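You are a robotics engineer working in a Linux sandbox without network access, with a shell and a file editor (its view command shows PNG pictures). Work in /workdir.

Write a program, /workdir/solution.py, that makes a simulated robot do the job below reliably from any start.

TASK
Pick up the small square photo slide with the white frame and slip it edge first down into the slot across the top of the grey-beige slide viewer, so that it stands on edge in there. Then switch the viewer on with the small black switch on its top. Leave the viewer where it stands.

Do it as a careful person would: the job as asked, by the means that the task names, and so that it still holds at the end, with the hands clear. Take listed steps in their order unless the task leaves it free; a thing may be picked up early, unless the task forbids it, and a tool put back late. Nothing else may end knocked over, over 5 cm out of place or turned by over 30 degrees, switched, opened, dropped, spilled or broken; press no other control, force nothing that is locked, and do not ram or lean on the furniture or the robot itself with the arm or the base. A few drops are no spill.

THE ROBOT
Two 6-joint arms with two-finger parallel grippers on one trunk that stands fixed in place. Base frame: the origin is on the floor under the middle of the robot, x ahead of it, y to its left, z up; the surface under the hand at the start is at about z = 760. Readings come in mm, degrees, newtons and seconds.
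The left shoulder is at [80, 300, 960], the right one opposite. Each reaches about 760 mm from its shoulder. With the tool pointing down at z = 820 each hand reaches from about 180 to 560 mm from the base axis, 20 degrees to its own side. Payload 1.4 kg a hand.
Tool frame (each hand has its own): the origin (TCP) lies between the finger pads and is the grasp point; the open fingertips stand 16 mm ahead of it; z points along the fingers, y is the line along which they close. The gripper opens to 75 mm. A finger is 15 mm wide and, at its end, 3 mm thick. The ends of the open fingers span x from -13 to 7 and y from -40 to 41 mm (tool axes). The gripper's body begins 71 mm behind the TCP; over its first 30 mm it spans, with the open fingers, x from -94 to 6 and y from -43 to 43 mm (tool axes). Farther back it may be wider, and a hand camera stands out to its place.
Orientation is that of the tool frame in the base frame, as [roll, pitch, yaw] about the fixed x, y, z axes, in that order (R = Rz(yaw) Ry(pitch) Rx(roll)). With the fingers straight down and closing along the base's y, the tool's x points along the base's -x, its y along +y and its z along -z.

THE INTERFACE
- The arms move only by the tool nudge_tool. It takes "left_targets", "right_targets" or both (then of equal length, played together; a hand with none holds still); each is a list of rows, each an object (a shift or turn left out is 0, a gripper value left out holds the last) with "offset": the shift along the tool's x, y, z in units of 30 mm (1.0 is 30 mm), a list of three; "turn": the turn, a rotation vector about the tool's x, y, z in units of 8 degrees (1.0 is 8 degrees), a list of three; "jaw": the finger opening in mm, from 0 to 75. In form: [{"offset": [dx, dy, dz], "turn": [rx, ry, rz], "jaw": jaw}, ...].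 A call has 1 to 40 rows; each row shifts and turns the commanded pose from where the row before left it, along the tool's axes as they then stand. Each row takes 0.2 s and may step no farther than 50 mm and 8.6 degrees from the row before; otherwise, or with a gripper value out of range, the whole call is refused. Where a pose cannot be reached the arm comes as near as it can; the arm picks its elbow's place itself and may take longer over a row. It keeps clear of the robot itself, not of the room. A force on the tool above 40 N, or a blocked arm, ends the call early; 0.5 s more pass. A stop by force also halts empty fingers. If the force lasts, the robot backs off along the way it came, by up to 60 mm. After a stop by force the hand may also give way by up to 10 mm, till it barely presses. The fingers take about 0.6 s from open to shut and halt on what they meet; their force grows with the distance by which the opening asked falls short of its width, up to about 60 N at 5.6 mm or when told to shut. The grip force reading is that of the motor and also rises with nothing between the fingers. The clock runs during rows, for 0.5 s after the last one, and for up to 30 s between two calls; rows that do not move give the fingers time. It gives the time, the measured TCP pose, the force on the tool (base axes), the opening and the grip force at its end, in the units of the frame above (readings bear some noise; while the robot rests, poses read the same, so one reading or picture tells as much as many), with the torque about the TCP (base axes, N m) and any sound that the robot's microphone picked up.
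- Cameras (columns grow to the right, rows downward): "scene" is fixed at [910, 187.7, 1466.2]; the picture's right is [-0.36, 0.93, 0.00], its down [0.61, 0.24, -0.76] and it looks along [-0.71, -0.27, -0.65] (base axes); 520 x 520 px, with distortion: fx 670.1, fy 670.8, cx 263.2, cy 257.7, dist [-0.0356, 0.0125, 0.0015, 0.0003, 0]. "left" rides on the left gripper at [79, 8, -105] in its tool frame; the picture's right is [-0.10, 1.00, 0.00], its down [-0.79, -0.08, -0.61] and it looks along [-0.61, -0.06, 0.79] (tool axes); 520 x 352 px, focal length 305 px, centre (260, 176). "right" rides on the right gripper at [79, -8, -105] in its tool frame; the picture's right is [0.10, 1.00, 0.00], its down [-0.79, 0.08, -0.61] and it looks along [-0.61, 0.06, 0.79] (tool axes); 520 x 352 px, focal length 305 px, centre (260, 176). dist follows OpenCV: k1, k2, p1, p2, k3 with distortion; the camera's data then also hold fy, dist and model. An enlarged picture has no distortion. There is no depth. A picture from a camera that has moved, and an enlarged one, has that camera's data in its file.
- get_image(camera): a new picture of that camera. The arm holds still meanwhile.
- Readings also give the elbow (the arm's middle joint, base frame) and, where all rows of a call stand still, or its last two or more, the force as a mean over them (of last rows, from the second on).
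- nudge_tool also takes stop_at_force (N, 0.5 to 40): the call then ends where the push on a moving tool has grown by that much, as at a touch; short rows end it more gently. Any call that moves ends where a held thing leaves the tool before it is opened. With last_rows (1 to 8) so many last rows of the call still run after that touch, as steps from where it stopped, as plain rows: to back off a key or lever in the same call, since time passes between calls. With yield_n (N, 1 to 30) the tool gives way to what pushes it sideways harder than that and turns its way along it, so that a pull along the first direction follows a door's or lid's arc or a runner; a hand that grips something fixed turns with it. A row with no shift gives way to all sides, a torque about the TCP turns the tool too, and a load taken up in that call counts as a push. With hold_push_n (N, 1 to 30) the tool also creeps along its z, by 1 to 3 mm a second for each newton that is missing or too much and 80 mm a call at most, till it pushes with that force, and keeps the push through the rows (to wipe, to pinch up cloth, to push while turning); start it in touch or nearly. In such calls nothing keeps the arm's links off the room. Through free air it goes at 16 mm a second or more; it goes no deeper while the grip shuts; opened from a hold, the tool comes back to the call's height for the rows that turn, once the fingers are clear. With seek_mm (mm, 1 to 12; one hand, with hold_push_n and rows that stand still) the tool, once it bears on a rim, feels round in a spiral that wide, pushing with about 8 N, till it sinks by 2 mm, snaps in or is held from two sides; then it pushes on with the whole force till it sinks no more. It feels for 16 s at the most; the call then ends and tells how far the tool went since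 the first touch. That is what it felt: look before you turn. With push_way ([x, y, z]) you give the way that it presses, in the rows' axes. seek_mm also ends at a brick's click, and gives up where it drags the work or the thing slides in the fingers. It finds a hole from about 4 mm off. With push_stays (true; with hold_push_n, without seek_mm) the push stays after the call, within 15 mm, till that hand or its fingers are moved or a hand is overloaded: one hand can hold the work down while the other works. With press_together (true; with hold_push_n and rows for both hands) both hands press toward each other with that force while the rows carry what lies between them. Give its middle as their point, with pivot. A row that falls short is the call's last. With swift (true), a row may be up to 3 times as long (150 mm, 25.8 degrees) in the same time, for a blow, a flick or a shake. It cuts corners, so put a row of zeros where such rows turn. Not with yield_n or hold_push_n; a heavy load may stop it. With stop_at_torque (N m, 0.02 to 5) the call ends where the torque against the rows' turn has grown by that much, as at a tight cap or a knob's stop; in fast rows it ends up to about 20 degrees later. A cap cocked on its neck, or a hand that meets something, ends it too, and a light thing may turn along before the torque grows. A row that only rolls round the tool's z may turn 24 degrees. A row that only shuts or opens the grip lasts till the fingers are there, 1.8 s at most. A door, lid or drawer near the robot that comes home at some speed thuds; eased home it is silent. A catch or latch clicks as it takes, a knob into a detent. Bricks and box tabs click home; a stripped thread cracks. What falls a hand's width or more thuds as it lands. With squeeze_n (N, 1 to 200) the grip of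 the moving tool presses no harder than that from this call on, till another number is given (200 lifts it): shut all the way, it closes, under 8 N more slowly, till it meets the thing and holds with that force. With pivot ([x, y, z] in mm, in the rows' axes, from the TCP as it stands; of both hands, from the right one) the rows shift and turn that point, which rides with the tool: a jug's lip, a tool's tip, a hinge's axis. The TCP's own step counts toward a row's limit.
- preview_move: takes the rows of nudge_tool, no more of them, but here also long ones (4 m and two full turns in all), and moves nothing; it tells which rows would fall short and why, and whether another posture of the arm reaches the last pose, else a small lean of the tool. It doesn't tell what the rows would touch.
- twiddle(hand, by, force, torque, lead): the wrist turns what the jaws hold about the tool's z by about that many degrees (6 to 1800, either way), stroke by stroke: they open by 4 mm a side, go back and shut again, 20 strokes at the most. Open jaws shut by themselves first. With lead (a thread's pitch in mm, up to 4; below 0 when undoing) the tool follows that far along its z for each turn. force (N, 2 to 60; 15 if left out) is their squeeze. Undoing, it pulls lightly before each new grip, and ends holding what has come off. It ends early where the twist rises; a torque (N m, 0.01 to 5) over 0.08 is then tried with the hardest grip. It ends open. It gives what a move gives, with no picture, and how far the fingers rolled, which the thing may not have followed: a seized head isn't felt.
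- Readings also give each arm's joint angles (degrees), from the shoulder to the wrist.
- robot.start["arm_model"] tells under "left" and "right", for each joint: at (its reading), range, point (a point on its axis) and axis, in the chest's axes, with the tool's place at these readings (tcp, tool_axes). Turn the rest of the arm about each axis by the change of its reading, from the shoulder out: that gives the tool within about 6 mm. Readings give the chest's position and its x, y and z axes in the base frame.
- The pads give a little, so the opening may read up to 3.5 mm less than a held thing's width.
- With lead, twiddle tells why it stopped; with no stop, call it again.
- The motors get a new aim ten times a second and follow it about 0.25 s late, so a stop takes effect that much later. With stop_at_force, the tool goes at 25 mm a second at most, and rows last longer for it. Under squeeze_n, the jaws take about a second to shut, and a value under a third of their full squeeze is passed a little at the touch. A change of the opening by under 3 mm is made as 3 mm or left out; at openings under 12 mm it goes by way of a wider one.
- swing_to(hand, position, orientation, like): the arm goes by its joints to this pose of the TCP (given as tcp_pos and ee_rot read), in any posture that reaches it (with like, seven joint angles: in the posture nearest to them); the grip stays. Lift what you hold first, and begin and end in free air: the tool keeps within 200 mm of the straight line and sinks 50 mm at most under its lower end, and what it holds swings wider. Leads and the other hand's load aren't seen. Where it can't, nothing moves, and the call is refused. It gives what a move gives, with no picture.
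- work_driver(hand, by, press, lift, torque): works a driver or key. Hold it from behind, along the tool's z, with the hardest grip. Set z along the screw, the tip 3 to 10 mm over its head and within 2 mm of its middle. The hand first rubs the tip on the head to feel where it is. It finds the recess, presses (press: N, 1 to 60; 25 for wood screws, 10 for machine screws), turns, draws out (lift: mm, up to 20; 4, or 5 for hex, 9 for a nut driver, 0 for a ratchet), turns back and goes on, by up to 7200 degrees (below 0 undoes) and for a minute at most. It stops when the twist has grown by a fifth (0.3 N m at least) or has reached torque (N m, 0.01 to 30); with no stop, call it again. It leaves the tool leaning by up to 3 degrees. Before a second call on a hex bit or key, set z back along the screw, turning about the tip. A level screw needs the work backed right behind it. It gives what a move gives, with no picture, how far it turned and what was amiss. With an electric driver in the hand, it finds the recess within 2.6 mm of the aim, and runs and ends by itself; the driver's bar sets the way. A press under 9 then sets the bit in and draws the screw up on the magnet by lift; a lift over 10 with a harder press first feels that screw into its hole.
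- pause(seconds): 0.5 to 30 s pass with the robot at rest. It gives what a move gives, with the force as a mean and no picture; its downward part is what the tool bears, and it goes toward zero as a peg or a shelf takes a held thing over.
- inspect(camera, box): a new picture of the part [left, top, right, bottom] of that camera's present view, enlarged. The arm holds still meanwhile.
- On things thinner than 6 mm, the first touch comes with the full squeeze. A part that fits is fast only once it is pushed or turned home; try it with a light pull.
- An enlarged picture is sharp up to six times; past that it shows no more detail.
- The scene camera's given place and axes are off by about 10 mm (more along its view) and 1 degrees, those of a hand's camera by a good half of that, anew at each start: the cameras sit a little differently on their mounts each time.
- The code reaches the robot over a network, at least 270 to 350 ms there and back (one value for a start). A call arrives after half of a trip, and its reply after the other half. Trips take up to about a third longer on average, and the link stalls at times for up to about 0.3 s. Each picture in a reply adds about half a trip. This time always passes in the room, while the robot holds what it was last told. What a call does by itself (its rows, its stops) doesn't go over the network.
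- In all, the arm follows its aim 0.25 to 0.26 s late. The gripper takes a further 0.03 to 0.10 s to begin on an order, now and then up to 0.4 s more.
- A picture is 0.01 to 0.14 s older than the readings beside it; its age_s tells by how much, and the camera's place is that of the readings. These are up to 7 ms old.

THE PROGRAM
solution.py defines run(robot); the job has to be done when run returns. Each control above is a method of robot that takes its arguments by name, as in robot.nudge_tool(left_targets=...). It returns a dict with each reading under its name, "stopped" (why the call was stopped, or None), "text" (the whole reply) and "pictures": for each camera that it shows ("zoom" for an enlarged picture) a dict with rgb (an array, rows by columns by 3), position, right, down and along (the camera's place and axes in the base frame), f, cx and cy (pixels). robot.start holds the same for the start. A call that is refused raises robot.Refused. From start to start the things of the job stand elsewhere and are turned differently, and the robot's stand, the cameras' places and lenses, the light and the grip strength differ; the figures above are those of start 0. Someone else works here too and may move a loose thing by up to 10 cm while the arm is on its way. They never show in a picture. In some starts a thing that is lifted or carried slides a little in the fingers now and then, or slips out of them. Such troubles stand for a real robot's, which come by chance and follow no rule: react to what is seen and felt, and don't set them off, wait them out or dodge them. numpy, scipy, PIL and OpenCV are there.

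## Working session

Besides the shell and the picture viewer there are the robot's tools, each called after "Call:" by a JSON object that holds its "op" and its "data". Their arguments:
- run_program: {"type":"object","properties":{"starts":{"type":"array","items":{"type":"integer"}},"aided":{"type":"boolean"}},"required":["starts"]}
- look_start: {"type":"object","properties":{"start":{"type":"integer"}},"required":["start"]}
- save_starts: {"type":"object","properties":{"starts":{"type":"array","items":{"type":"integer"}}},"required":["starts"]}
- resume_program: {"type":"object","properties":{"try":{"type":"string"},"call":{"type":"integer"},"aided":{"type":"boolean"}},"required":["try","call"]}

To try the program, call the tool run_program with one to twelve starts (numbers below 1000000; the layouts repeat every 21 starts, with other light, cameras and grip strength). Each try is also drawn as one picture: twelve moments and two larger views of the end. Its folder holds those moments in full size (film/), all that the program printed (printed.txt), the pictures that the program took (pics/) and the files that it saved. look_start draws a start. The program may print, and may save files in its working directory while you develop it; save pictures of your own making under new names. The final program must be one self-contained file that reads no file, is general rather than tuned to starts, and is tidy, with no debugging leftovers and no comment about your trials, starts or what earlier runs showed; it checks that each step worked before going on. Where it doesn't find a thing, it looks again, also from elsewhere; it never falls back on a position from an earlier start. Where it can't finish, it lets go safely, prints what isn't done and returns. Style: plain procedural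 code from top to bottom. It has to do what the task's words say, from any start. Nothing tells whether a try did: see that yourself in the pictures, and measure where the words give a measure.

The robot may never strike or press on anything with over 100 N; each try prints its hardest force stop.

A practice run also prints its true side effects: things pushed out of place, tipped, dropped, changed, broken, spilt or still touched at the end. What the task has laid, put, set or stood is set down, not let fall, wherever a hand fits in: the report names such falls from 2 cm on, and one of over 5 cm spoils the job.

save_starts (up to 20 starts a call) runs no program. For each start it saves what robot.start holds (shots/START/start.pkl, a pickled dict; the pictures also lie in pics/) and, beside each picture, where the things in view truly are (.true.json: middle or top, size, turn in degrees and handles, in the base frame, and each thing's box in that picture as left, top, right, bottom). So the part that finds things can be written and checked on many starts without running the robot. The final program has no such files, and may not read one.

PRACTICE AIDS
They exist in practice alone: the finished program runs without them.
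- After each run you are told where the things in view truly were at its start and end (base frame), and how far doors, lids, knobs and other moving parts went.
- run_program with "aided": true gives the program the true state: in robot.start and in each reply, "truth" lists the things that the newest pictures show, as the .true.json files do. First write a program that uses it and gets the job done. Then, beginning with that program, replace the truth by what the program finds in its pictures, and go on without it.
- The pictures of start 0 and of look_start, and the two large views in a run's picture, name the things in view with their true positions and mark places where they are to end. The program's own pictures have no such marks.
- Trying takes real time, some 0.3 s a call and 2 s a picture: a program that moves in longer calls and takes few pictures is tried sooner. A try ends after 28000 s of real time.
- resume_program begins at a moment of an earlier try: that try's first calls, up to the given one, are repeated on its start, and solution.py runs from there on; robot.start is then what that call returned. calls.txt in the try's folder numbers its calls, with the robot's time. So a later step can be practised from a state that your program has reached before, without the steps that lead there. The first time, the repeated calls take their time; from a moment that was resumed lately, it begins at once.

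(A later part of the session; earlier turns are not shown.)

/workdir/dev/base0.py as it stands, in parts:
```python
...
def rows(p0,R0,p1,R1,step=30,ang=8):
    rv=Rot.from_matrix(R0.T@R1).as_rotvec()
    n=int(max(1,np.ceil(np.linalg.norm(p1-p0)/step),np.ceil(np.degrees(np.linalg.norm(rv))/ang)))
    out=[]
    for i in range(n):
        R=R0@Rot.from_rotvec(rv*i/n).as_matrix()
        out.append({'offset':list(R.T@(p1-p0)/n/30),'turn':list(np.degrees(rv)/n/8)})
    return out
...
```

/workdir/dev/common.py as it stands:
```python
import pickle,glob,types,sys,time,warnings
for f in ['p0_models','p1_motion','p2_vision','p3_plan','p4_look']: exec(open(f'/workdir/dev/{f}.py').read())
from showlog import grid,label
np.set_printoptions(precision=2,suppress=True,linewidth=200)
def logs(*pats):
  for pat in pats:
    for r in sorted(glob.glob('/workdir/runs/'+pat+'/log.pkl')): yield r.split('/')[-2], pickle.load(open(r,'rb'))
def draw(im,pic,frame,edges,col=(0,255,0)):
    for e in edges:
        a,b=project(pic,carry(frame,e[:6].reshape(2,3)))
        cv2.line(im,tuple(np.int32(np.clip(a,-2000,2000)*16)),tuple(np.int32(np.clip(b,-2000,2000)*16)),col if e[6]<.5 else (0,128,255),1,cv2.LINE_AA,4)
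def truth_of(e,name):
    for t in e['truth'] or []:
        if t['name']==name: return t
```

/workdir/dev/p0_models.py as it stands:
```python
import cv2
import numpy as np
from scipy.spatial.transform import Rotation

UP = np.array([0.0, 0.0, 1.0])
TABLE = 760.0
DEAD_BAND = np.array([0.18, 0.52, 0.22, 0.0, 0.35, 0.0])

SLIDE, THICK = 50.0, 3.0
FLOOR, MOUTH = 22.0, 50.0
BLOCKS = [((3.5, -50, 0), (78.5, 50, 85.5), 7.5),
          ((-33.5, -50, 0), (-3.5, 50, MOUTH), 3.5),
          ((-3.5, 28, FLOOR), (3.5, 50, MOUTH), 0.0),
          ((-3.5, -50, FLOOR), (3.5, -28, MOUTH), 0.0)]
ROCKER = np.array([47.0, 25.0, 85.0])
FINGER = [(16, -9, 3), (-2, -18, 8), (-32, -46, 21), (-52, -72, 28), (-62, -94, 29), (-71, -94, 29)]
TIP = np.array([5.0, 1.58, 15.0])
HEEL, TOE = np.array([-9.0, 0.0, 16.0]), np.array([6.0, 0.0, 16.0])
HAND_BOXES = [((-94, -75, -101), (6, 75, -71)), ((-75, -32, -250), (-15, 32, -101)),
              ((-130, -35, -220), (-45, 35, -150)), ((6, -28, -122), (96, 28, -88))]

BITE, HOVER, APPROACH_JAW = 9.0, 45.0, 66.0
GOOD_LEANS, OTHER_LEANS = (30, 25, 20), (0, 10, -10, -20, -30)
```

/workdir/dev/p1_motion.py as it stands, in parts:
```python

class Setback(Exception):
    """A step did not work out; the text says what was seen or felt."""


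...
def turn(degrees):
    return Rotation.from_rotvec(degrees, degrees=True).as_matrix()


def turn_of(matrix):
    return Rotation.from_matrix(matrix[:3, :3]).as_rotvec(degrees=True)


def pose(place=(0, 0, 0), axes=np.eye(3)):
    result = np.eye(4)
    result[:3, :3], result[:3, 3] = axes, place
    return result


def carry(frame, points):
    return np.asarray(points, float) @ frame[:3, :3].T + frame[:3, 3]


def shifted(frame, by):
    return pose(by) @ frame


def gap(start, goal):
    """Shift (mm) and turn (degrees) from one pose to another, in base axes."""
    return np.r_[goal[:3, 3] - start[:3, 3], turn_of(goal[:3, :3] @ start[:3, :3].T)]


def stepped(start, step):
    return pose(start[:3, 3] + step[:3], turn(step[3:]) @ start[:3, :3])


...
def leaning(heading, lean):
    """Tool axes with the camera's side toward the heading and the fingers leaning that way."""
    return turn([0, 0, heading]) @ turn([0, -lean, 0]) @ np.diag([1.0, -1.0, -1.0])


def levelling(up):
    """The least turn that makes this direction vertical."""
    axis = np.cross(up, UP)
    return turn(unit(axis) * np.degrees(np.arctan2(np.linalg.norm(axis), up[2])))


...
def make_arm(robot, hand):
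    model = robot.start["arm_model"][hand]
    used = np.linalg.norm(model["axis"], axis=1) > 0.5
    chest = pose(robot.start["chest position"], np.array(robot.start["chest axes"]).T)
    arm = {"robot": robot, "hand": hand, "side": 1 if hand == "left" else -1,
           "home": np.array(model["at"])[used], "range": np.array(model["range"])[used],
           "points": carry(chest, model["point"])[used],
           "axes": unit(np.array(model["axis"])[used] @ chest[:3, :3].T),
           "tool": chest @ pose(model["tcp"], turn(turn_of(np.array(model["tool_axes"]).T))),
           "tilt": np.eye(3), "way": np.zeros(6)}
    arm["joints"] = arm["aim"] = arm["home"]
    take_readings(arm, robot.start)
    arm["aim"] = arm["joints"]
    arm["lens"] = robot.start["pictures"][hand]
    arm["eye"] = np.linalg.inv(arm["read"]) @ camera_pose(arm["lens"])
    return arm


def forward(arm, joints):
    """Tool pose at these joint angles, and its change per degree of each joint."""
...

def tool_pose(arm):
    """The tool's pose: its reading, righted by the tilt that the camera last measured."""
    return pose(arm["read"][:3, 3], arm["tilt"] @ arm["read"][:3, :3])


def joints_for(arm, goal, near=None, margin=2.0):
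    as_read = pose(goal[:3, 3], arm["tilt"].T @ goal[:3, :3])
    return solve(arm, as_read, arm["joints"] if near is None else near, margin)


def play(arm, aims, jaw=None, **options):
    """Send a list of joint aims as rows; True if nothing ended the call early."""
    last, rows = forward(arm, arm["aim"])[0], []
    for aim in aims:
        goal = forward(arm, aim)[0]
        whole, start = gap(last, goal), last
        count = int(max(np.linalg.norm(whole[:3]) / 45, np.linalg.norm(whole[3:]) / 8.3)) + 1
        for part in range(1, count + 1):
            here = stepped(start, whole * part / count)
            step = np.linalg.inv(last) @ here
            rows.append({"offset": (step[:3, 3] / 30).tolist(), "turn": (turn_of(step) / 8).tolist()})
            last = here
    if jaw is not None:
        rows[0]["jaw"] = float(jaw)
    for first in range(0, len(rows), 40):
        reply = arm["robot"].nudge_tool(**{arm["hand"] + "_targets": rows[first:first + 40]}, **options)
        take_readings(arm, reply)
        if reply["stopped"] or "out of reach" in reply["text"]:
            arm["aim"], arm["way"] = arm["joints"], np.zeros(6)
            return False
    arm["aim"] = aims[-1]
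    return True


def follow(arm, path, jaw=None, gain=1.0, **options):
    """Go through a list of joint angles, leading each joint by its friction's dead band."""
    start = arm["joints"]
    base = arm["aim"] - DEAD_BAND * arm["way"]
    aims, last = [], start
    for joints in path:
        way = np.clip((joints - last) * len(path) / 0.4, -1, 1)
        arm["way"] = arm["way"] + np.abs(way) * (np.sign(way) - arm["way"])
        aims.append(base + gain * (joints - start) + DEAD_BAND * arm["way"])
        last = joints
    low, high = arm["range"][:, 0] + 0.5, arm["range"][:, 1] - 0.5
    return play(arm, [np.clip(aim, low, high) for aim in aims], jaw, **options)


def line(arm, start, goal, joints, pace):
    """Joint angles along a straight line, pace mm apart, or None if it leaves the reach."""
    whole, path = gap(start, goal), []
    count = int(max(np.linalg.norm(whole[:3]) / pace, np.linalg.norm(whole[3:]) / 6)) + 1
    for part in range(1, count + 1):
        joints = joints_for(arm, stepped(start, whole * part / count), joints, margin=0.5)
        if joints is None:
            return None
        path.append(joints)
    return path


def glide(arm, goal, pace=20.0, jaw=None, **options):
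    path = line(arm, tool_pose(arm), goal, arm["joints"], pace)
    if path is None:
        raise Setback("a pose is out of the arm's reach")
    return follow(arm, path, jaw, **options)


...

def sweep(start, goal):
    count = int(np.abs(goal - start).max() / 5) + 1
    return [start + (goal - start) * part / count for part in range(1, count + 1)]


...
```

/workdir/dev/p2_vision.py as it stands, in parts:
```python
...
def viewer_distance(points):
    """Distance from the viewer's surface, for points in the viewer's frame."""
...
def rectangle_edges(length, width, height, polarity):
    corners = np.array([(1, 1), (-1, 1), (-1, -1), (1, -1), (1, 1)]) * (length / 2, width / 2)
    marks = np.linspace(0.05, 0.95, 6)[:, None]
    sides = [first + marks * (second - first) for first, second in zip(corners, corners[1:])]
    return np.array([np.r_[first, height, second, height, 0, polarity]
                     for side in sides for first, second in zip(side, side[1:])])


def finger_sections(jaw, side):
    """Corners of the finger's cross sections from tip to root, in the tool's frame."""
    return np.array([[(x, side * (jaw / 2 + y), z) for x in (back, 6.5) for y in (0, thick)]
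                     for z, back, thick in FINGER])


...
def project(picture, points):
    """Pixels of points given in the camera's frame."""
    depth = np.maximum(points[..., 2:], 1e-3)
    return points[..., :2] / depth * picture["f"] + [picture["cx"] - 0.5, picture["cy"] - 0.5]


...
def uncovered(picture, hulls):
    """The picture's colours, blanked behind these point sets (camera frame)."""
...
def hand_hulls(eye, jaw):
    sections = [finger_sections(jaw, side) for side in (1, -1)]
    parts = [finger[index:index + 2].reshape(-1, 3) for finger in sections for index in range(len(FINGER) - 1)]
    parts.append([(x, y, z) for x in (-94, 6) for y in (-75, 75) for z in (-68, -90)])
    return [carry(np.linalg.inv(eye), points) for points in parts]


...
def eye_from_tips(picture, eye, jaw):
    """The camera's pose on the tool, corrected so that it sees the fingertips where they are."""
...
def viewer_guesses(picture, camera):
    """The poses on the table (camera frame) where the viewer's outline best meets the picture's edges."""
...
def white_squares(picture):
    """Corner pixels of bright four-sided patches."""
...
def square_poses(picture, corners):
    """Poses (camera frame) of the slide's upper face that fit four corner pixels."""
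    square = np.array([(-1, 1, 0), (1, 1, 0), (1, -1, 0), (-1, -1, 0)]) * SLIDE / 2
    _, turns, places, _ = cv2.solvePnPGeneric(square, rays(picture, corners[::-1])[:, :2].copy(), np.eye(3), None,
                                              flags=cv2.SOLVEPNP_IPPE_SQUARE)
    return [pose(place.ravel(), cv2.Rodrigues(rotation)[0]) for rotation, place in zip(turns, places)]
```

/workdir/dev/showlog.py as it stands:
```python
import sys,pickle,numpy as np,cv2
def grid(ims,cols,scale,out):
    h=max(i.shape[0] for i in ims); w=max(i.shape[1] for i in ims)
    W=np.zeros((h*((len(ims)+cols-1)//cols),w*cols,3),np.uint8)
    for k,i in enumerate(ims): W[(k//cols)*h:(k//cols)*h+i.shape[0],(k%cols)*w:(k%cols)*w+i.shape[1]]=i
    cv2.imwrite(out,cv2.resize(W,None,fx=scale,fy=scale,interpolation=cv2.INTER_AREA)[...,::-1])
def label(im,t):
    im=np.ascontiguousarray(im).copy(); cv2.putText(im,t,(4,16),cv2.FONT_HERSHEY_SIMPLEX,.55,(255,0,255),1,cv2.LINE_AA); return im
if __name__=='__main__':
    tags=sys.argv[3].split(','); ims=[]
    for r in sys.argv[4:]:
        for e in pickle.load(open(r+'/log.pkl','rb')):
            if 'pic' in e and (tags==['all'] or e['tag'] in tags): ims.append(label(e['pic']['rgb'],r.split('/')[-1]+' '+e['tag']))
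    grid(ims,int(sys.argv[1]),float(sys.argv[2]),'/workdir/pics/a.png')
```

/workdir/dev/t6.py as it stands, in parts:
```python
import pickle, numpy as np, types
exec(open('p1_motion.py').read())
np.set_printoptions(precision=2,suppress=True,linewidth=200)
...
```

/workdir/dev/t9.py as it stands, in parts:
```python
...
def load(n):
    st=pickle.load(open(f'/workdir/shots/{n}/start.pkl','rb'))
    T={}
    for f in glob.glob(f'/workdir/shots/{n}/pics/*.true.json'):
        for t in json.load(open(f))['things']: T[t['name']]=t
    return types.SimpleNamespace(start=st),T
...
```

```bash
cd /workdir/dev; cp p1_motion.py old_p1.py; python3 - <<'EOF'
s=open('p1_motion.py').read()
s=s.replace('''    """Send a list of joint aims as rows; True if nothing ended the call early."""''','''    """Send a list of joint aims as rows."""''')
s=s.replace('''            return False
    arm["aim"] = aims[-1]
    return True
''','''            raise Setback(reply["stopped"] or "the arm fell short of a pose")
    arm["aim"] = aims[-1]


def set_jaw(arm, jaw, **options):
    play(arm, [arm["aim"]] * 5, jaw, **options)
''')
s=s.replace('''def follow(arm, path, jaw=None, gain=1.0, **options):''','''def follow(arm, path, jaw=None, gain=1.0):''')
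s=s.replace('''    return play(arm, [np.clip(aim, low, high) for aim in aims], jaw, **options)''','''    play(arm, [np.clip(aim, low, high) for aim in aims], jaw)''')
a=s.index('def line('); b=s.index('def sweep')
s=s[:a]+'''def glide(arm, goal, pace=10.0, gain=1.0):
    """Go straight to a pose, pace mm a row."""
    start, path = tool_pose(arm), [arm["joints"]]
    whole = gap(start, goal)
    count = int(max(np.linalg.norm(whole[:3]) / pace, np.linalg.norm(whole[3:]) / 6)) + 1
    for part in range(1, count + 1):
        path.append(joints_for(arm, stepped(start, whole * part / count), path[-1], margin=0.5))
        if path[-1] is None:
            raise Setback("a pose is out of the arm's reach")
    follow(arm, path[1:], gain=gain)


def settle(arm, goal, pace=10.0, within=1.0):
    """Glide to a pose and correct until the readings agree with it."""
    for attempt in range(4):
        glide(arm, goal, pace, gain=0.6 if attempt else 1.0)
        miss = gap(tool_pose(arm), goal)
        if np.abs(miss[:3]).max() < within and np.abs(miss[3:]).max() < within / 2:
            return


'''+s[b:]
s=s.replace('''"tilt": np.eye(3), "way": np.zeros(6)}''','''"tilt": np.eye(3), "way": np.zeros(6), "held": None, "parked": False}''')
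s=s.replace('''    last, rows = forward(arm, arm["aim"])[0], []''','''    last, rows, arm["parked"] = forward(arm, arm["aim"])[0], [], False''')
open('p1_motion.py','w').write(s)
s=open('p0_models.py').read()
a=s.index('BITE, HOVER'); b=s.index('class Setback')
s=s[:a]+'''BITE, APPROACH_JAW, SQUEEZE = 9.0, 66.0, 20.0
SLOT_LEANS, OTHER_LEANS = (30, 25), (0, 10, -10, 20, -20, -30)
WINDOWS = [(34.0, 23.0), (23.0, 34.0)]
STANDING = np.array([(0.0, 0.0, -1.0), (0.0, -1.0, 0.0), (-1.0, 0.0, 0.0)])
VIEWPOINTS = [(330, -15, 930, -8), (330, 150, 930, -5), (380, 75, 920, -5), (270, 40, 930, 0),
              (380, 235, 915, -3), (440, 160, 920, -12), (450, 60, 930, -20), (290, 270, 930, 0)]


'''+s[b:]
s=s.replace("ROCKER = np.array([47.0, 25.0, 85.0])","ROCKER = np.array([47.5, 25.0, 85.0])")
open('p0_models.py','w').write(s)
EOF
cat > p3_plan.py <<'EOF'


# ---------------------------------------------------------------- planning

def square(frame, margin=0.0):
    """Corners of the slide at this pose, moved out by a margin."""
    return carry(frame, np.array([(1, 1, 0), (1, -1, 0), (-1, -1, 0), (-1, 1, 0)]) * (SLIDE / 2 + margin))


def hand_points(jaw, held=None):
    """Points all over the fingers, the gripper's body, its camera, the wrist and a held slide."""
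    points = [] if held is None else [square(held)]
    for side in (1, -1):
        sections = finger_sections(jaw, side)
        rings = np.linspace(sections[:-1], sections[1:], 4)
        points.append(np.linspace(rings[:, :, :2], rings[:, :, 2:], 6).reshape(-1, 3))
    for low, high in HAND_BOXES:
        marks = [np.linspace(first, last, int((last - first) / 22) + 2) for first, last in zip(low, high)]
        points.append(np.reshape(np.meshgrid(*marks), (3, -1)).T)
    return np.concatenate(points)


def room(tool, viewer, points):
    """Least distance of these points on the tool from the viewer and its switch."""
    if viewer is None:
        return carry(tool, points)[:, 2].min() - TABLE - ROCKER[2]
    points = carry(np.linalg.inv(viewer) @ tool, points)
    return min(viewer_distance(points).min(), np.linalg.norm(points - ROCKER, axis=1).min() - 14)


def route(arm, end, viewer, points):
    """Joint angles on the way to these, with the shoulder lifted to pass over things, or None."""
    best, least = None, np.inf
    for lift in (0, 7, 14, 21, 28):
        raised = np.array([0, -lift, 0, 0, 0, 0])
        corners = [arm["joints"], arm["joints"] + raised, end + raised, end] if lift else [arm["joints"], end]
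        path = [joints for first, second in zip(corners, corners[1:]) for joints in sweep(first, second)]
        tools = [righted(arm, forward(arm, joints)[0]) for joints in path]
        spaces = np.array([min(room(tool, viewer, points), carry(tool, points)[:, 2].min() - TABLE) for tool in tools])
        cost = (np.maximum(45 - spaces, 0) ** 2).sum() / 45 + lift / 2
        if spaces.min() > 8 and cost < least:
            best, least = path, cost
    return best


def travel(arm, goal, viewer, jaw=None):
    end = joints_for(arm, goal, arm["home"])
    points = hand_points(max(arm["jaw"], jaw or 0), arm["held"])
    path = None if end is None else route(arm, end, viewer, points)
    if path is None:
        raise Setback("there is no clear way to a pose")
    follow(arm, path, jaw)


def headroom(arm, start, joints, most=110):
    """How far the hand can rise straight up from a pose."""
    for height in range(0, most, 10):
        joints = joints_for(arm, shifted(start, (height + 10) * UP), joints, margin=4.0)
        if joints is None:
            return height
    return most


def heading_of(frame):
    return np.degrees(np.arctan2(frame[1, 0], frame[0, 0]))


def quarters(slide):
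    return [slide @ pose(axes=turn([0, 0, angle])) for angle in (0, 90, 180, 270)]


def grip_for(lean):
    """The tool's pose in the slide's frame: a fingertip at each side, down on the table.

    At a lean that suits the slot the fingers take the rear end, and the slide's x points to the free one.
    """
    axes = leaning(0, lean)
    tip = [BITE - SLIDE / 2 if lean in SLOT_LEANS else 0.0, 0.0, -THICK / 2]
    return pose(tip - axes @ (HEEL if lean >= 0 else TOE), axes)


def grip_cost(arm, grip, viewer):
    """How awkward it is to come straight down to this pose; infinite if it can't be done."""
    joints = joints_for(arm, grip, arm["home"], margin=5.0)
    top = 0 if joints is None else headroom(arm, grip, joints)
    if top < 40:
        return np.inf
    points = hand_points(APPROACH_JAW)
    spaces = [room(shifted(grip, height * UP), viewer, points) for height in np.linspace(0, top, 5)]
    if min(spaces) < 8 or spaces[-1] < 25:
        return np.inf
    return np.abs(joints - arm["home"]).max() / 20 + max(25 - min(spaces), 0) + (110 - top) / 15


def best_grip(arms, slide, viewer):
    """The arm (the first one by preference), side of the slide and lean that serve best."""
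    options = []
    for rank, arm in enumerate(arms):
        for lean in SLOT_LEANS + OTHER_LEANS:
            extra = 6 * rank + (SLOT_LEANS[0] - lean if lean in SLOT_LEANS else 22 + abs(lean) / 4)
            options += [(grip_cost(arm, side @ grip_for(lean), viewer) + extra, arm, side, lean)
                        for side in quarters(slide)]
    cost, arm, side, lean = min(options, key=lambda option: option[0])
    if cost == np.inf:
        raise Setback("no hand can get at the slide where it lies")
    return arm, side, lean


def resting_place(arm, viewer):
    """Where on the table beside the viewer the held slide can be laid and then taken to suit the slot."""
    options, side = [], arm["side"]
    for ahead, aside in [(-35, 170), (-35, 210), (-5, 190), (-5, 240)]:
        place = [viewer[0, 3] + ahead, side * max(side * viewer[1, 3] + aside, aside), TABLE + THICK / 2]
        for heading in range(65, 160, 15):
            slide = pose(place, turn([0, 0, -side * heading]))
            again = max(grip_cost(arm, slide @ pose(axes=turn([0, 0, error])) @ grip_for(SLOT_LEANS[0]), viewer)
                        for error in (-8, 8))
            options += [(again + grip_cost(arm, laid @ np.linalg.inv(arm["held"]), viewer) / 2, laid)
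                        for laid in quarters(slide) if again < np.inf]
    cost, laid = min(options + [(np.inf, None)], key=lambda option: option[0])
    if cost == np.inf:
        raise Setback("there is no place to lay the slide")
    return laid


def in_slot(x, z, tip):
    """The slide's pose in the viewer's frame, with its lower edge here and its top tipped off the wall."""
    axes = turn([0, -tip, 0]) @ STANDING
    return pose([x, 0, z] - axes[:, 0] * SLIDE / 2, axes)
EOF
python3 - <<'EOF'
s=open('/workdir/dev/p1_motion.py').read()
s=s.replace('''def tool_pose(arm):
    """The tool's pose: its reading, righted by the tilt that the camera last measured."""
    return pose(arm["read"][:3, 3], arm["tilt"] @ arm["read"][:3, :3])
''','''def righted(arm, read):
    """A pose as the motors read it, corrected by the tilt that the camera last measured."""
    return pose(read[:3, 3], arm["tilt"] @ read[:3, :3])


def tool_pose(arm):
    return righted(arm, arm["read"])


def eye_pose(arm):
    return tool_pose(arm) @ arm["eye"]
''')
open('/workdir/dev/p1_motion.py','w').write(s)
EOF
cat > p4_look.py <<'EOF'


# ---------------------------------------------------------------- looking

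def look(arm, points=None, hidden=()):
    """A picture from the hand, enlarged around these points if any.

    The fingers are blanked in it, and so is what lies behind each set of hidden points.
    """
    size, camera = np.array(arm["lens"]["rgb"].shape[1::-1], float), np.linalg.inv(eye_pose(arm))
    low, share = np.zeros(2), 1.0
    if points is not None:
        pixels = np.clip(project(arm["lens"], carry(camera, points)), 0, size)
        share = np.clip((np.ptp(pixels, axis=0) / size).max(), 0.2, 1.0)
        low = np.clip((pixels.min(axis=0) + pixels.max(axis=0) - share * size) / 2, 0, (1 - share) * size)
    reply = arm["robot"].inspect(camera=arm["hand"], box=np.r_[low, low + share * size].round(1).tolist())
    picture = reply["pictures"]["zoom"]
    hulls = hand_hulls(arm["eye"], arm["jaw"]) + [carry(camera, hull) for hull in hidden]
    picture["clear"] = uncovered(picture, hulls)
    return picture


def corners_of(viewer, low, high):
    return carry(viewer, np.reshape(np.meshgrid(*zip(low, high)), (3, -1)).T)


def behind_slide(arm):
    return [] if arm["held"] is None else [square(tool_pose(arm) @ arm["held"], 1.5)]


def calibrate(arm):
    """Find the camera's true place on the hand from where it sees the fingertips."""
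    height, width = arm["lens"]["rgb"].shape[:2]
    box, eyes = [width / 4, height / 4, width * 3 / 4, height * 3 / 4], []
    for jaw in (None, 55, 75, 55, 75):
        if jaw:
            follow(arm, [joints_for(arm, shifted(tool_pose(arm), [8, 0, 0]))] * 3, jaw)
        picture = arm["robot"].inspect(camera=arm["hand"], box=box)["pictures"]["zoom"]
        eye = eye_from_tips(picture, arm["eye"], arm["jaw"])
        if eye is not None and any(np.abs(gap(eye, other)).max() < 1.2 for other in eyes):
            arm["eye"] = stepped(eye, gap(eye, eyes[-1]) / 2)
            return
        eyes += [] if eye is None else [eye]
    raise Setback("the hand's camera does not show its fingertips")


def level_by(arm, seen, trust=1.0):
    """Right the arm's tilt by a level thing that its camera sees; gives that thing's pose."""
    arm["tilt"] = turn(trust * turn_of(levelling((eye_pose(arm) @ seen)[:3, 2]))) @ arm["tilt"]
    thing = eye_pose(arm) @ seen
    return pose(thing[:3, 3], levelling(thing[:3, 2]) @ thing[:3, :3])


def find_viewer(arm, picture):
    """The viewer's pose if this picture, taken from above, shows it."""
    fits = [fit_edges(picture, guess, viewer_edges, [8, 6, 8, 3, 3, 5])
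            for guess in viewer_guesses(picture, eye_pose(arm))]
    seen, share, _ = max(fits, key=lambda fit: fit[1])
    viewer = eye_pose(arm) @ seen
    if share > 0.77 and viewer[2, 2] > 0.985 and abs(viewer[2, 3] - TABLE) < 30:
        return level_by(arm, seen)
    return None


def track_viewer(arm, viewer, spread, trust):
    """The viewer's pose from a new picture, starting from where it is thought to be."""
    picture = look(arm, corners_of(viewer, (-34, -58, 35), (40, 58, 90)) if spread[0] < 5 else None, behind_slide(arm))
    seen, share, _ = fit_edges(picture, np.linalg.inv(eye_pose(arm)) @ viewer, viewer_edges, spread)
    if share < 0.62:
        raise Setback("the viewer is not seen where it was")
    return level_by(arm, seen, trust)


def find_slide(arm, picture, expected=None):
    """The pose of a slide that lies flat in this picture, if it shows one."""
    camera, outline = eye_pose(arm), rectangle_edges(SLIDE, SLIDE, OUTLINE, 1)
    guesses = [guess for corners in white_squares(picture) for guess in square_poses(picture, corners)]
    guesses = [guess for guess in guesses if (camera @ guess)[2, 2] > 0.9 and abs((camera @ guess)[2, 3] - TABLE) < 35]
    guesses = sorted(guesses, key=lambda guess: -(camera @ guess)[2, 2])[:4]
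    for guess in guesses + ([] if expected is None else [np.linalg.inv(camera) @ expected]):
        seen, share, doubt = fit_edges(picture, guess, lambda eye: outline, [2, 2, 4, 5, 5, 2])
        if share > 0.8 and (camera @ seen)[2, 2] > 0.975:
            return level_by(arm, seen, 1 / (1 + (doubt[3:5].max() / 0.9) ** 4))
    return None


def fit_slide(arm, slide, spread, hidden=()):
    """The pose of the slide near this one, against any background, or None if it isn't there."""
    picture = look(arm, square(slide, 8), hidden)
    guess, outline = np.linalg.inv(eye_pose(arm)) @ slide, rectangle_edges(SLIDE, SLIDE, OUTLINE, 0)
    printed = [np.r_[outline, rectangle_edges(*window, THICK / 2, -1)] for window in WINDOWS]
    for faces in (printed, [outline]):
        fits = [fit_edges(picture, guess, lambda eye: edges, spread) for edges in faces]
        seen, share, _ = max(fits, key=lambda fit: fit[1])
        if share > 0.7:
            return eye_pose(arm) @ seen
    return None


def check_hold(arm, hidden=()):
    """Make sure that the slide is between the fingers, and see how it sits there."""
    if abs(arm["jaw"] - SLIDE + 1) > 2.5:
        raise Setback("the fingers do not hold the slide by its edges")
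    slide = fit_slide(arm, tool_pose(arm) @ arm["held"], [4, 1, 1.5, 3, 6, 2], hidden)
    if slide is not None:
        arm["held"] = np.linalg.inv(tool_pose(arm)) @ slide
    return slide is not None


def stands_in_slot(arm, viewer):
    slide = fit_slide(arm, viewer @ in_slot(0, FLOOR, 0), [2, 2, 1.5, 1, 4, 2], [corners_of(viewer, *BLOCKS[1][:2])])
    if slide is None:
        return False
    return np.abs((np.linalg.inv(viewer) @ slide)[:3, 3] - [0, 0, FLOOR + SLIDE / 2]).max() < 5
EOF
sed -i 's/^SLIDE, THICK = 50.0, 3.0/SLIDE, THICK, OUTLINE = 50.0, 3.0, 1.0/; s/TIP = np.array(\[5.0, 1.58, 15.0\])/TIP = np.array([5.0, 1.58, 14.0])/' p0_models.py
cat > p5_task.py <<'EOF'


# ---------------------------------------------------------------- the job's steps

def rise(arm):
    """Take the hand straight up out of the things on the table."""
    tool = tool_pose(arm)
    height = headroom(arm, tool, arm["joints"], int(np.clip(TABLE + 125 - tool[2, 3], 0, 110)))
    if height:
        glide(arm, shifted(tool, height * UP), pace=12)


def park(arm, viewer):
    if not arm["parked"]:
        travel(arm, pose([300, 380 * arm["side"], 930], leaning(180, 0)), viewer)
        arm["parked"] = True


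def survey(arm, viewer, want_slide=True):
    """Look over the table until the viewer and the lying slide have been seen; None for what wasn't."""
    found, slide = None, None
    for x, y, z, lean in VIEWPOINTS:
        goal = pose([x, y * arm["side"], z], leaning(180, lean))
        if joints_for(arm, goal, arm["home"]) is None:
            continue
        travel(arm, goal, viewer, 75 if arm["held"] is None else None)
        picture = look(arm, hidden=behind_slide(arm))
        seen = find_viewer(arm, picture)
        if seen is not None:
            found = viewer = seen
        if want_slide and (slide is None or seen is not None):
            lying = find_slide(arm, picture)
            slide = slide if lying is None else lying
        if found is not None and (slide is not None or not want_slide):
            break
    return found, slide


def face_viewer(arm, viewer):
    """Bring an empty hand before the viewer and measure it with that hand's own camera."""
    for lean in (-22, -32):
        goal = viewer @ pose([-75, 0, 155], leaning(180, lean))
        if joints_for(arm, goal, arm["home"]) is not None:
            travel(arm, goal, viewer, 75)
            seen = find_viewer(arm, look(arm))
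            if seen is not None:
                return seen
    seen = survey(arm, viewer, want_slide=False)[0]
    if seen is None:
        raise Setback("the viewer was not found")
    return seen


def pick(arm, slide, viewer, lean):
    """Come down on the slide, looking again at each stage, and lift it by two edges."""
    grip, points = grip_for(lean), hand_points(APPROACH_JAW)
    height = top = headroom(arm, slide @ grip, joints_for(arm, slide @ grip, arm["home"]))
    travel(arm, shifted(slide @ grip, top * UP), viewer, APPROACH_JAW)
    for stage in range(12):
        seen = find_slide(arm, look(arm, square(slide, 6 + height / 4 if stage else 45)), slide if stage else None)
        if seen is None or np.linalg.norm((seen - slide)[:2, 3]) > (12 if stage else 45):
            raise Setback("the slide is not where it was")
        seen = min(quarters(seen), key=lambda side: np.linalg.norm(gap(side, slide)[3:]))
        viewer, slide = seen @ np.linalg.inv(slide) @ viewer, seen
        if room(slide @ grip, viewer, points) < 4:
            raise Setback("the viewer is too near for this grip")
        miss = gap(tool_pose(arm), slide @ grip)
        aligned = np.abs(miss[:2]).max() < 2.5 and np.abs(miss[3:]).max() < 1.5
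        if height <= 0 and aligned and miss[2] > -1.0:
            break
        if height <= 6 and aligned:
            height = 0
            glide(arm, shifted(tool_pose(arm), (miss[2] - 4) * UP), pace=4)
        else:
            height = min(top, 30) if height > 30 and not stage else 6
            settle(arm, shifted(slide @ grip, height * UP), within=0.8 + height / 15)
    else:
        raise Setback("the fingers did not come down beside the slide")
    arm["held"] = np.linalg.inv(tool_pose(arm)) @ slide
    set_jaw(arm, 0, squeeze_n=SQUEEZE)
    check_hold(arm)
    glide(arm, shifted(tool_pose(arm), 15 * UP), pace=5)
    rise(arm)
    check_hold(arm)


def lay_down(arm, viewer):
    """Set the held slide on the table, where and how it can be taken to suit the slot."""
    laid = resting_place(arm, viewer)
    goal = laid @ np.linalg.inv(arm["held"])
    travel(arm, shifted(goal, headroom(arm, goal, joints_for(arm, goal, arm["home"]), 60) * UP), viewer)
    check_hold(arm)
    goal = laid @ np.linalg.inv(arm["held"])
    settle(arm, shifted(goal, 18 * UP), within=2.0)
    for _ in range(8):
        height = arm["read"][2, 3]
        glide(arm, shifted(tool_pose(arm), -5 * UP), pace=3)
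        if arm["read"][2, 3] > height - 1.0 and height < goal[2, 3] + 10:
            break
    let_go(arm)
    rise(arm)


def let_go(arm):
    arm["held"] = None
    set_jaw(arm, APPROACH_JAW - 4)


def insert(arm, viewer):
    """Stand the held slide over the slot and lower it in, steering by pictures of both."""
    def tool_at(x, z, tip):
        return viewer @ in_slot(x, z, tip) @ np.linalg.inv(arm["held"])

    travel(arm, tool_at(-45, 105, -22), viewer)
    check_hold(arm)
    try:
        viewer = track_viewer(arm, viewer, [8, 8, 8, 2, 2, 4], 1.0)
    except Setback:
        viewer = survey(arm, viewer, want_slide=False)[0]
        if viewer is None:
            raise
        travel(arm, tool_at(-45, 105, -22), viewer)
        viewer = track_viewer(arm, viewer, [8, 8, 8, 2, 2, 4], 1.0)
    settle(arm, tool_at(-18, 72, 0), within=2.0)
    check_hold(arm)
    viewer = track_viewer(arm, viewer, [3, 3, 3, 1, 0.6, 1.5], 0.8)
    settle(arm, tool_at(-4, MOUTH + 7, 2), pace=6)
    for _ in range(20):
        check_hold(arm, [corners_of(viewer, *BLOCKS[1][:2])])
        viewer = track_viewer(arm, viewer, [2, 2, 2, 0.5, 0.3, 0.7], 0.5)
        hand = np.linalg.inv(viewer) @ tool_pose(arm)
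        slide = hand @ arm["held"]
        lower = square(slide)[:2]
        edge = lower.mean(axis=0)
        lowest = max(FLOOR + 1, edge[2] - carry(hand, TOE)[2] + MOUTH + 3)
        inside = edge[2] < MOUTH - 4 and np.abs(edge[:2]).max() < 4
        aligned = np.abs(lower[:, 0] - AIM).max() < 1.3 and abs(edge[1]) < 1.2
        if inside and edge[2] < lowest + 3:
            break
        if inside:
            glide(arm, tool_at(AIM, max(edge[2] - 9, lowest), 2), pace=4, gain=0.8)
        elif aligned and edge[2] < MOUTH + 6:
            glide(arm, tool_at(AIM, MOUTH - 7, 2), pace=3)
        else:
            settle(arm, tool_at(AIM, MOUTH + 3.5, 2), pace=4, within=0.8)
    else:
        raise Setback("the slide did not go into the slot")
    let_go(arm)
    glide(arm, shifted(tool_pose(arm), viewer[:3, :3] @ [-20, 0, 30]))
    viewer = track_viewer(arm, viewer, [3, 3, 3, 1, 0.6, 1.5], 0.5)
    if not stands_in_slot(arm, viewer):
        raise Setback("the slide is not seen standing in the slot")
    rise(arm)
    return viewer


def load_viewer(arms):
    """Get the slide into the slot, starting over from a fresh look after each setback."""
    viewer, trouble = None, None
    for _ in range(8):
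        arm = arms[0]
        try:
            park(arms[1], viewer)
            found, slide = survey(arm, viewer)
            viewer = viewer if found is None else found
            if found is None or slide is None:
                arms.reverse()
                raise Setback("the viewer was not found" if found is None else "the slide was not found")
            chosen, slide, lean = best_grip(arms, slide, viewer)
            if chosen is not arm:
                park(arm, viewer)
                arms.reverse()
                arm, viewer = chosen, face_viewer(chosen, viewer)
                slide = viewer @ np.linalg.inv(found) @ slide
            tilt = arm["tilt"]
            pick(arm, slide, viewer, lean)
            if lean in SLOT_LEANS:
                arm["tilt"] = tilt
                return insert(arm, viewer)
            lay_down(arm, viewer)
        except Setback as setback:
            trouble = setback
            print("Starting over:", setback)
            recover(arm, viewer)
    raise Setback(str(trouble))


def recover(arm, viewer):
    """Bring the hand up, and empty, after a setback."""
    if abs(arm["jaw"] - SLIDE + 1) > 2.5:
        arm["held"] = None
    rise(arm)
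    if arm["held"] is not None:
        lay_down(arm, viewer)


def switch_on(arms, viewer):
    def press_pose(lean, height):
        axes = leaning(180, lean)
        return viewer @ pose(ROCKER + [-9, 0, 8 + height] - axes @ TOE, axes)

    options = [(arm, lean) for lean in (-20, -30, -40, -50) for arm in arms
               if joints_for(arm, press_pose(lean, 30), arm["home"], margin=15.0) is not None]
    arm, lean = options[0]
    print('switch', arm['hand'], lean)
    if arm is not arms[0]:
        park(arms[0], viewer)
    viewer = face_viewer(arm, viewer)
    travel(arm, press_pose(lean, 30), viewer, 0)
    viewer = track_viewer(arm, viewer, [4, 4, 4, 1.5, 1.5, 2], 0.8)
    look(arm, corners_of(viewer, ROCKER - [20, 20, 0], ROCKER + [20, 20, 15]))
    settle(arm, press_pose(lean, 6))
    viewer = track_viewer(arm, viewer, [2, 2, 2, 1, 1, 1], 0.5)
    settle(arm, press_pose(lean, 3), within=0.8)
    for step in range(9):
        glide(arm, shifted(tool_pose(arm), -6 * UP), pace=3)
        print(step, carry(np.linalg.inv(viewer) @ tool_pose(arm), TOE), gap(tool_pose(arm), press_pose(lean, 0))[3:], arm['force'], {k: v for k, v in arm['reply'].items() if 'sound' in k}, [l for l in arm['reply']['text'].split('\n') if 'sound' in l.lower() or 'click' in l.lower()])
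        if 'click' in arm['reply']['text'] or arm['force'][2] > 28: break
    for step in range(step + 1):
        glide(arm, shifted(tool_pose(arm), 6 * UP), pace=6)
    settle(arm, press_pose(lean, 30), within=3)
    viewer = track_viewer(arm, viewer, [4, 4, 4, 1.5, 1.5, 2], 0.8)
    look(arm, corners_of(viewer, ROCKER - [20, 20, 0], ROCKER + [20, 20, 15]))
    park(arm, viewer)


def run(robot):
    arms = [make_arm(robot, hand) for hand in ("right", "left")]
    for arm in arms:
        calibrate(arm)
    viewer = load_viewer(arms)
    switch_on(arms, viewer)
EOF
sed -i 's/^BITE, APPROACH_JAW, SQUEEZE = 9.0, 66.0, 20.0/BITE, APPROACH_JAW, SQUEEZE, AIM = 9.0, 66.0, 20.0, 0.0/' p0_models.py
cat > dbg.py <<'EOF'

import pickle, sys, time
np.set_printoptions(precision=1, suppress=True, linewidth=200)
LOG, TRACE = [], []
def T(*a): TRACE.append(' '.join(str(x) for x in a))
def stack():
    f, names = sys._getframe(2), []
    while f:
        if f.f_code.co_name in ('survey','face_viewer','pick','lay_down','insert','switch_on','recover','check_hold','track_viewer','stands_in_slot','press','rocker_is_on'): names.append(f.f_code.co_name)
        f = f.f_back
    return '.'.join(names[::-1])
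_look, _fit, _run, _level, _check, _play, _best, _cal = look, fit_edges, run, level_by, check_hold, play, best_grip, calibrate
class Spy:
    def __init__(s, r): s.r = r; s.last = None
    def __getattr__(s, n):
        a = getattr(s.r, n)
        if not callable(a): return a
        def call(**k):
            s.last = a(**k); return s.last
        return call
def TRUE(name):
    for t in LOG[-1]['truth'] or []:
        if t['name'] == name: return t
    return {}
def look(arm, points=None, hidden=()):
    p = _look(arm, points, hidden); r = arm['robot'].last
    LOG.append(dict(tag=stack(), hand=arm['hand'], pic={k: v for k, v in p.items() if k != 'clear'}, mask=np.packbits(np.isnan(p['clear'][..., 0])), read=arm['read'].copy(), tool=tool_pose(arm),
                    eye=arm['eye'].copy(), jaw=arm['jaw'], joints=arm['joints'], truth=r.get('truth'), fits=[], held=arm['held'], time=arm['reply'].get('time')))
    s, v = TRUE('photo slide'), TRUE('slide viewer')
    T('#%d' % (len(LOG) - 1), LOG[-1]['tag'], 't', LOG[-1]['time'], 'tcp', arm['read'][:3, 3], 'jaw', arm['jaw'], *(('S', s.get('centre'), s.get('tilt'), 'V', v.get('centre')) if r.get('truth') else ()))
    return p
def fit_edges(picture, guess, edges_for, spread):
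    r = _fit(picture, guess, edges_for, spread)
    if LOG: LOG[-1]['fits'].append((r[0], edges_for(np.linalg.inv(r[0])[:3, 3]), r[1], r[2], guess, spread))
    return r
def level_by(arm, seen, trust=1.0):
    w = _level(arm, seen, trust); extra = ''
    if arm['held'] is not None:
        rel = np.linalg.inv(w) @ tool_pose(arm) @ arm['held']; extra = 'edge %s rot %s' % (carry(rel, [25, 0, 0]), turn_of(rel[:3, :3] @ STANDING.T))
    T('     ', [round(float(f[2]), 2) for f in LOG[-1]['fits']], w[:3, 3], round(heading_of(w), 1), 'tilt', turn_of(arm['tilt'])[:2], 'trust %.1f' % trust, extra)
    return w
def check_hold(arm, hidden=()):
    old = arm['held']; r = _check(arm, hidden)
    T('     ', [round(float(f[2]), 2) for f in LOG[-1]['fits']], 'held change', gap(np.eye(4), np.linalg.inv(old) @ arm['held']), r)
    return r
def best_grip(arms, slide, viewer):
    r = _best(arms, slide, viewer); print('grip', r[0]['hand'], round(heading_of(r[1]) % 360), r[2], 'at', slide[:2, 3]); return r
def calibrate(arm):
    old = arm['eye']; _cal(arm); T('eye', arm['hand'], gap(old, arm['eye']))
def run(robot):
    try: _run(Spy(robot))
    finally:
        pickle.dump(LOG, open('log.pkl', 'wb')); open('trace.txt', 'w').write('\n'.join(TRACE) + '\n')
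EOF
cat > build.sh <<'EOF'
cd /workdir/dev
cat p0_models.py p1_motion.py p2_vision.py p3_plan.py p4_look.py p5_task.py $1 > ../solution.py
python3 -c "import ast;ast.parse(open('/workdir/solution.py').read())"
EOF
cat > showfit.py <<'EOF'
import os; os.chdir('/workdir/dev')
exec(open('common.py').read())
cols,scale,tags=int(sys.argv[1]),float(sys.argv[2]),sys.argv[3].split(','); ims=[]
def want(k,e):
    for t in tags:
        if t=='all' or t==e['tag'] or t==str(k): return True
        if '-' in t and t[0].isdigit() and int(t.split('-')[0])<=k<=int(t.split('-')[1]): return True
for r in sys.argv[4:]:
    for k,e in enumerate(pickle.load(open('/workdir/'+r+'/log.pkl','rb'))):
        if want(k,e):
            o=e['pic']['rgb'].copy()
            best={}
            for f in e['fits']:
                key=len(f[1])>45
                if key not in best or f[2]>best[key][2]: best[key]=f
            for f in best.values():
                for ed in f[1]:
                    for p in project(e['pic'],carry(f[0],ed[:6].reshape(2,3))): cv2.circle(o,tuple(np.int32(np.clip(np.rint(p),-999,999))),1,(0,255,0) if ed[6]<.5 else (0,128,255),-1)
            ims.append(label(o,r.split('start')[-1]+f" #{k} "+e['tag']+' '+' '.join('%.2f'%f[2] for f in best.values())))
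grid(ims,cols,scale,'/workdir/pics/a.png')
EOF
sh build.sh dbg.py
```

```text
Traceback (most recent call last):
  File "<stdin>", line 42, in <module>
ValueError: substring not found
```

Call:
{"op": "run_program", "data": {"starts": [4,5], "aided": true}}

```text
start 4: the program crashed; ended at 7 s after 7 calls; force stops 0; side effects: none; picture: runs/017_start4/film.png
truly, at the start (base frame, mm): photo slide middle [384.0, -172.0, 761.0], turned 122.0 degrees; slide viewer switch middle [469.0, 95.0, 849.0], turned to -0.0 degrees (shut 0.0, open 24.0); slide viewer middle [443.0, 70.0, 802.0], turned 90.0 degrees; battery tester button middle [620.0, 380.0, 784.0], slid to -0.0 (shut 0.0, open 2.0); rechargeable battery middle [630.0, 280.0, 767.0], turned -105.0 degrees; rechargeable battery middle [630.0, 320.0, 767.0], turned 90.0 degrees; battery tester middle [640.0, 400.0, 773.0], turned -90.0 degrees; money jar lid middle [699.0, -320.0, 898.0], turned to -0.0 degrees (shut 0.0, open 110.0); coin middle [638.0, -446.0, 761.0], turned -30.0 degrees; tin of metal polish middle [410.0, -590.0, 771.0], turned -90.0 degrees; counting money jar middle [705.0, -320.0, 830.0], turned -90.0 degrees; coin middle [671.0, -410.0, 761.0], turned -30.0 degrees; money jar zero button middle [730.0, -320.0, 909.0], slid to -0.0 (shut 0.0, open 2.0); music box middle [630.0, -630.0, 795.0], turned -90.0 degrees
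truly, at the end (base frame, mm): photo slide middle [384.0, -172.0, 761.0], turned 122.0 degrees; slide viewer switch middle [469.0, 95.0, 849.0], turned to -0.0 degrees (shut 0.0, open 24.0); coin middle [585.0, -482.0, 761.0], turned -30.0 degrees; money jar lid middle [699.0, -320.0, 898.0], turned to -0.0 degrees (shut 0.0, open 110.0); coin middle [638.0, -446.0, 761.0], turned -30.0 degrees; counting money jar middle [705.0, -320.0, 830.0], turned -90.0 degrees; tin of metal polish middle [410.0, -590.0, 771.0], turned -90.0 degrees; coin middle [671.0, -410.0, 761.0], turned -30.0 degrees; money jar zero button middle [730.0, -320.0, 909.0], slid to -0.0 (shut 0.0, open 2.0); battery tester button middle [620.0, 380.0, 784.0], slid to -0.0 (shut 0.0, open 2.0); slide viewer middle [443.0, 70.0, 802.0], turned 90.0 degrees; rechargeable battery middle [630.0, 320.0, 767.0], turned 90.0 degrees; battery tester middle [640.0, 400.0, 773.0], turned -90.0 degrees; rechargeable battery middle [630.0, 280.0, 767.0], turned -105.0 degrees; music box middle [630.0, -630.0, 795.0], turned -90.0 degrees
truly, parts that move: slide viewer switch turns from 0 (shut) to 24 (open) degrees: -0 at the start, -0 to -0 on the way, -0 at the end; battery tester button slides from 0 (shut) to 2 (open) mm: -0 at the start, -0 to -0 on the way, -0 at the end; money jar lid turns from 0 (shut) to 110 (open) degrees: -0 at the start, -0 to -0 on the way, -0 at the end; money jar zero button slides from 0 (shut) to 2 (open) mm: -0 at the start, -0 to -0 on the way, -0 at the end
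Traceback (most recent call last):
  File "solution.py", line 988, in run
    try: _run(Spy(robot))
         ~~~~^^^^^^^^^^^^
  File "solution.py", line 936, in run
    viewer = load_viewer(arms)
  File "solution.py", line 869, in load_viewer
    found, slide = survey(arm, viewer)
                   ~~~~~~^^^^^^^^^^^^^
  File "solution.py", line 727, in survey
    for x, y, z, lean in VIEWPOINTS:
                         ^^^^^^^^^^
NameError: name 'VIEWPOINTS' is not defined

start 5: the program crashed; ended at 7 s after 7 calls; force stops 0; side effects: none; picture: runs/017_start5/film.png
truly, at the start (base frame, mm): photo slide middle [506.0, -199.0, 761.0], turned 56.0 degrees; slide viewer slot top [471.0, 20.0, 782.0], turned 90.0 degrees; slide viewer switch middle [519.0, 45.0, 849.0], turned to -0.0 degrees (shut 0.0, open 24.0); rechargeable battery middle [680.0, 270.0, 767.0], turned 90.0 degrees; slide viewer middle [493.0, 20.0, 802.0], turned 90.0 degrees; rechargeable battery middle [680.0, 230.0, 767.0], turned -105.0 degrees; coin middle [640.0, -460.0, 761.0], turned -30.0 degrees; battery tester middle [690.0, 350.0, 773.0], turned -90.0 degrees; coin middle [645.0, -496.0, 761.0], turned -30.0 degrees; coin middle [680.0, -460.0, 761.0], turned -30.0 degrees; coin middle [635.0, -532.0, 761.0], turned -30.0 degrees; money jar lid middle [749.0, -370.0, 898.0], turned to -0.0 degrees (shut 0.0, open 110.0); tin of metal polish middle [460.0, -640.0, 771.0], turned -90.0 degrees; counting money jar middle [755.0, -370.0, 830.0], turned -90.0 degrees; coin middle [688.0, -496.0, 761.0], turned -30.0 degrees; coin middle [721.0, -460.0, 761.0], turned -30.0 degrees
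truly, at the end (base frame, mm): photo slide middle [506.0, -199.0, 761.0], turned 56.0 degrees; slide viewer slot top [471.0, 20.0, 782.0], turned 90.0 degrees; slide viewer switch middle [519.0, 45.0, 849.0], turned to -0.0 degrees (shut 0.0, open 24.0); coin middle [640.0, -460.0, 761.0], turned -30.0 degrees; coin middle [645.0, -496.0, 761.0], turned -30.0 degrees; coin middle [680.0, -460.0, 761.0], turned -30.0 degrees; slide viewer middle [493.0, 20.0, 802.0], turned 90.0 degrees; coin middle [635.0, -532.0, 761.0], turned -30.0 degrees; money jar lid middle [749.0, -370.0, 898.0], turned to -0.0 degrees (shut 0.0, open 110.0); counting money jar middle [755.0, -370.0, 830.0], turned -90.0 degrees; tin of metal polish middle [460.0, -640.0, 771.0], turned -90.0 degrees; coin middle [688.0, -496.0, 761.0], turned -30.0 degrees; coin middle [721.0, -460.0, 761.0], turned -30.0 degrees; coin middle [679.0, -532.0, 761.0], turned -30.0 degrees; coin middle [730.0, -496.0, 761.0], turned -30.0 degrees; coin middle [722.0, -532.0, 761.0], turned -30.0 degrees
truly, parts that move: slide viewer switch turns from 0 (shut) to 24 (open) degrees: -0 at the start, -0 to -0 on the way, -0 at the end; money jar lid turns from 0 (shut) to 110 (open) degrees: -0 at the start, -0 to -0 on the way, -0 at the end
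Traceback (most recent call last):
  File "solution.py", line 988, in run
    try: _run(Spy(robot))
         ~~~~^^^^^^^^^^^^
  File "solution.py", line 936, in run
    viewer = load_viewer(arms)
  File "solution.py", line 869, in load_viewer
    found, slide = survey(arm, viewer)
                   ~~~~~~^^^^^^^^^^^^^
  File "solution.py", line 727, in survey
    for x, y, z, lean in VIEWPOINTS:
                         ^^^^^^^^^^
NameError: name 'VIEWPOINTS' is not defined
```

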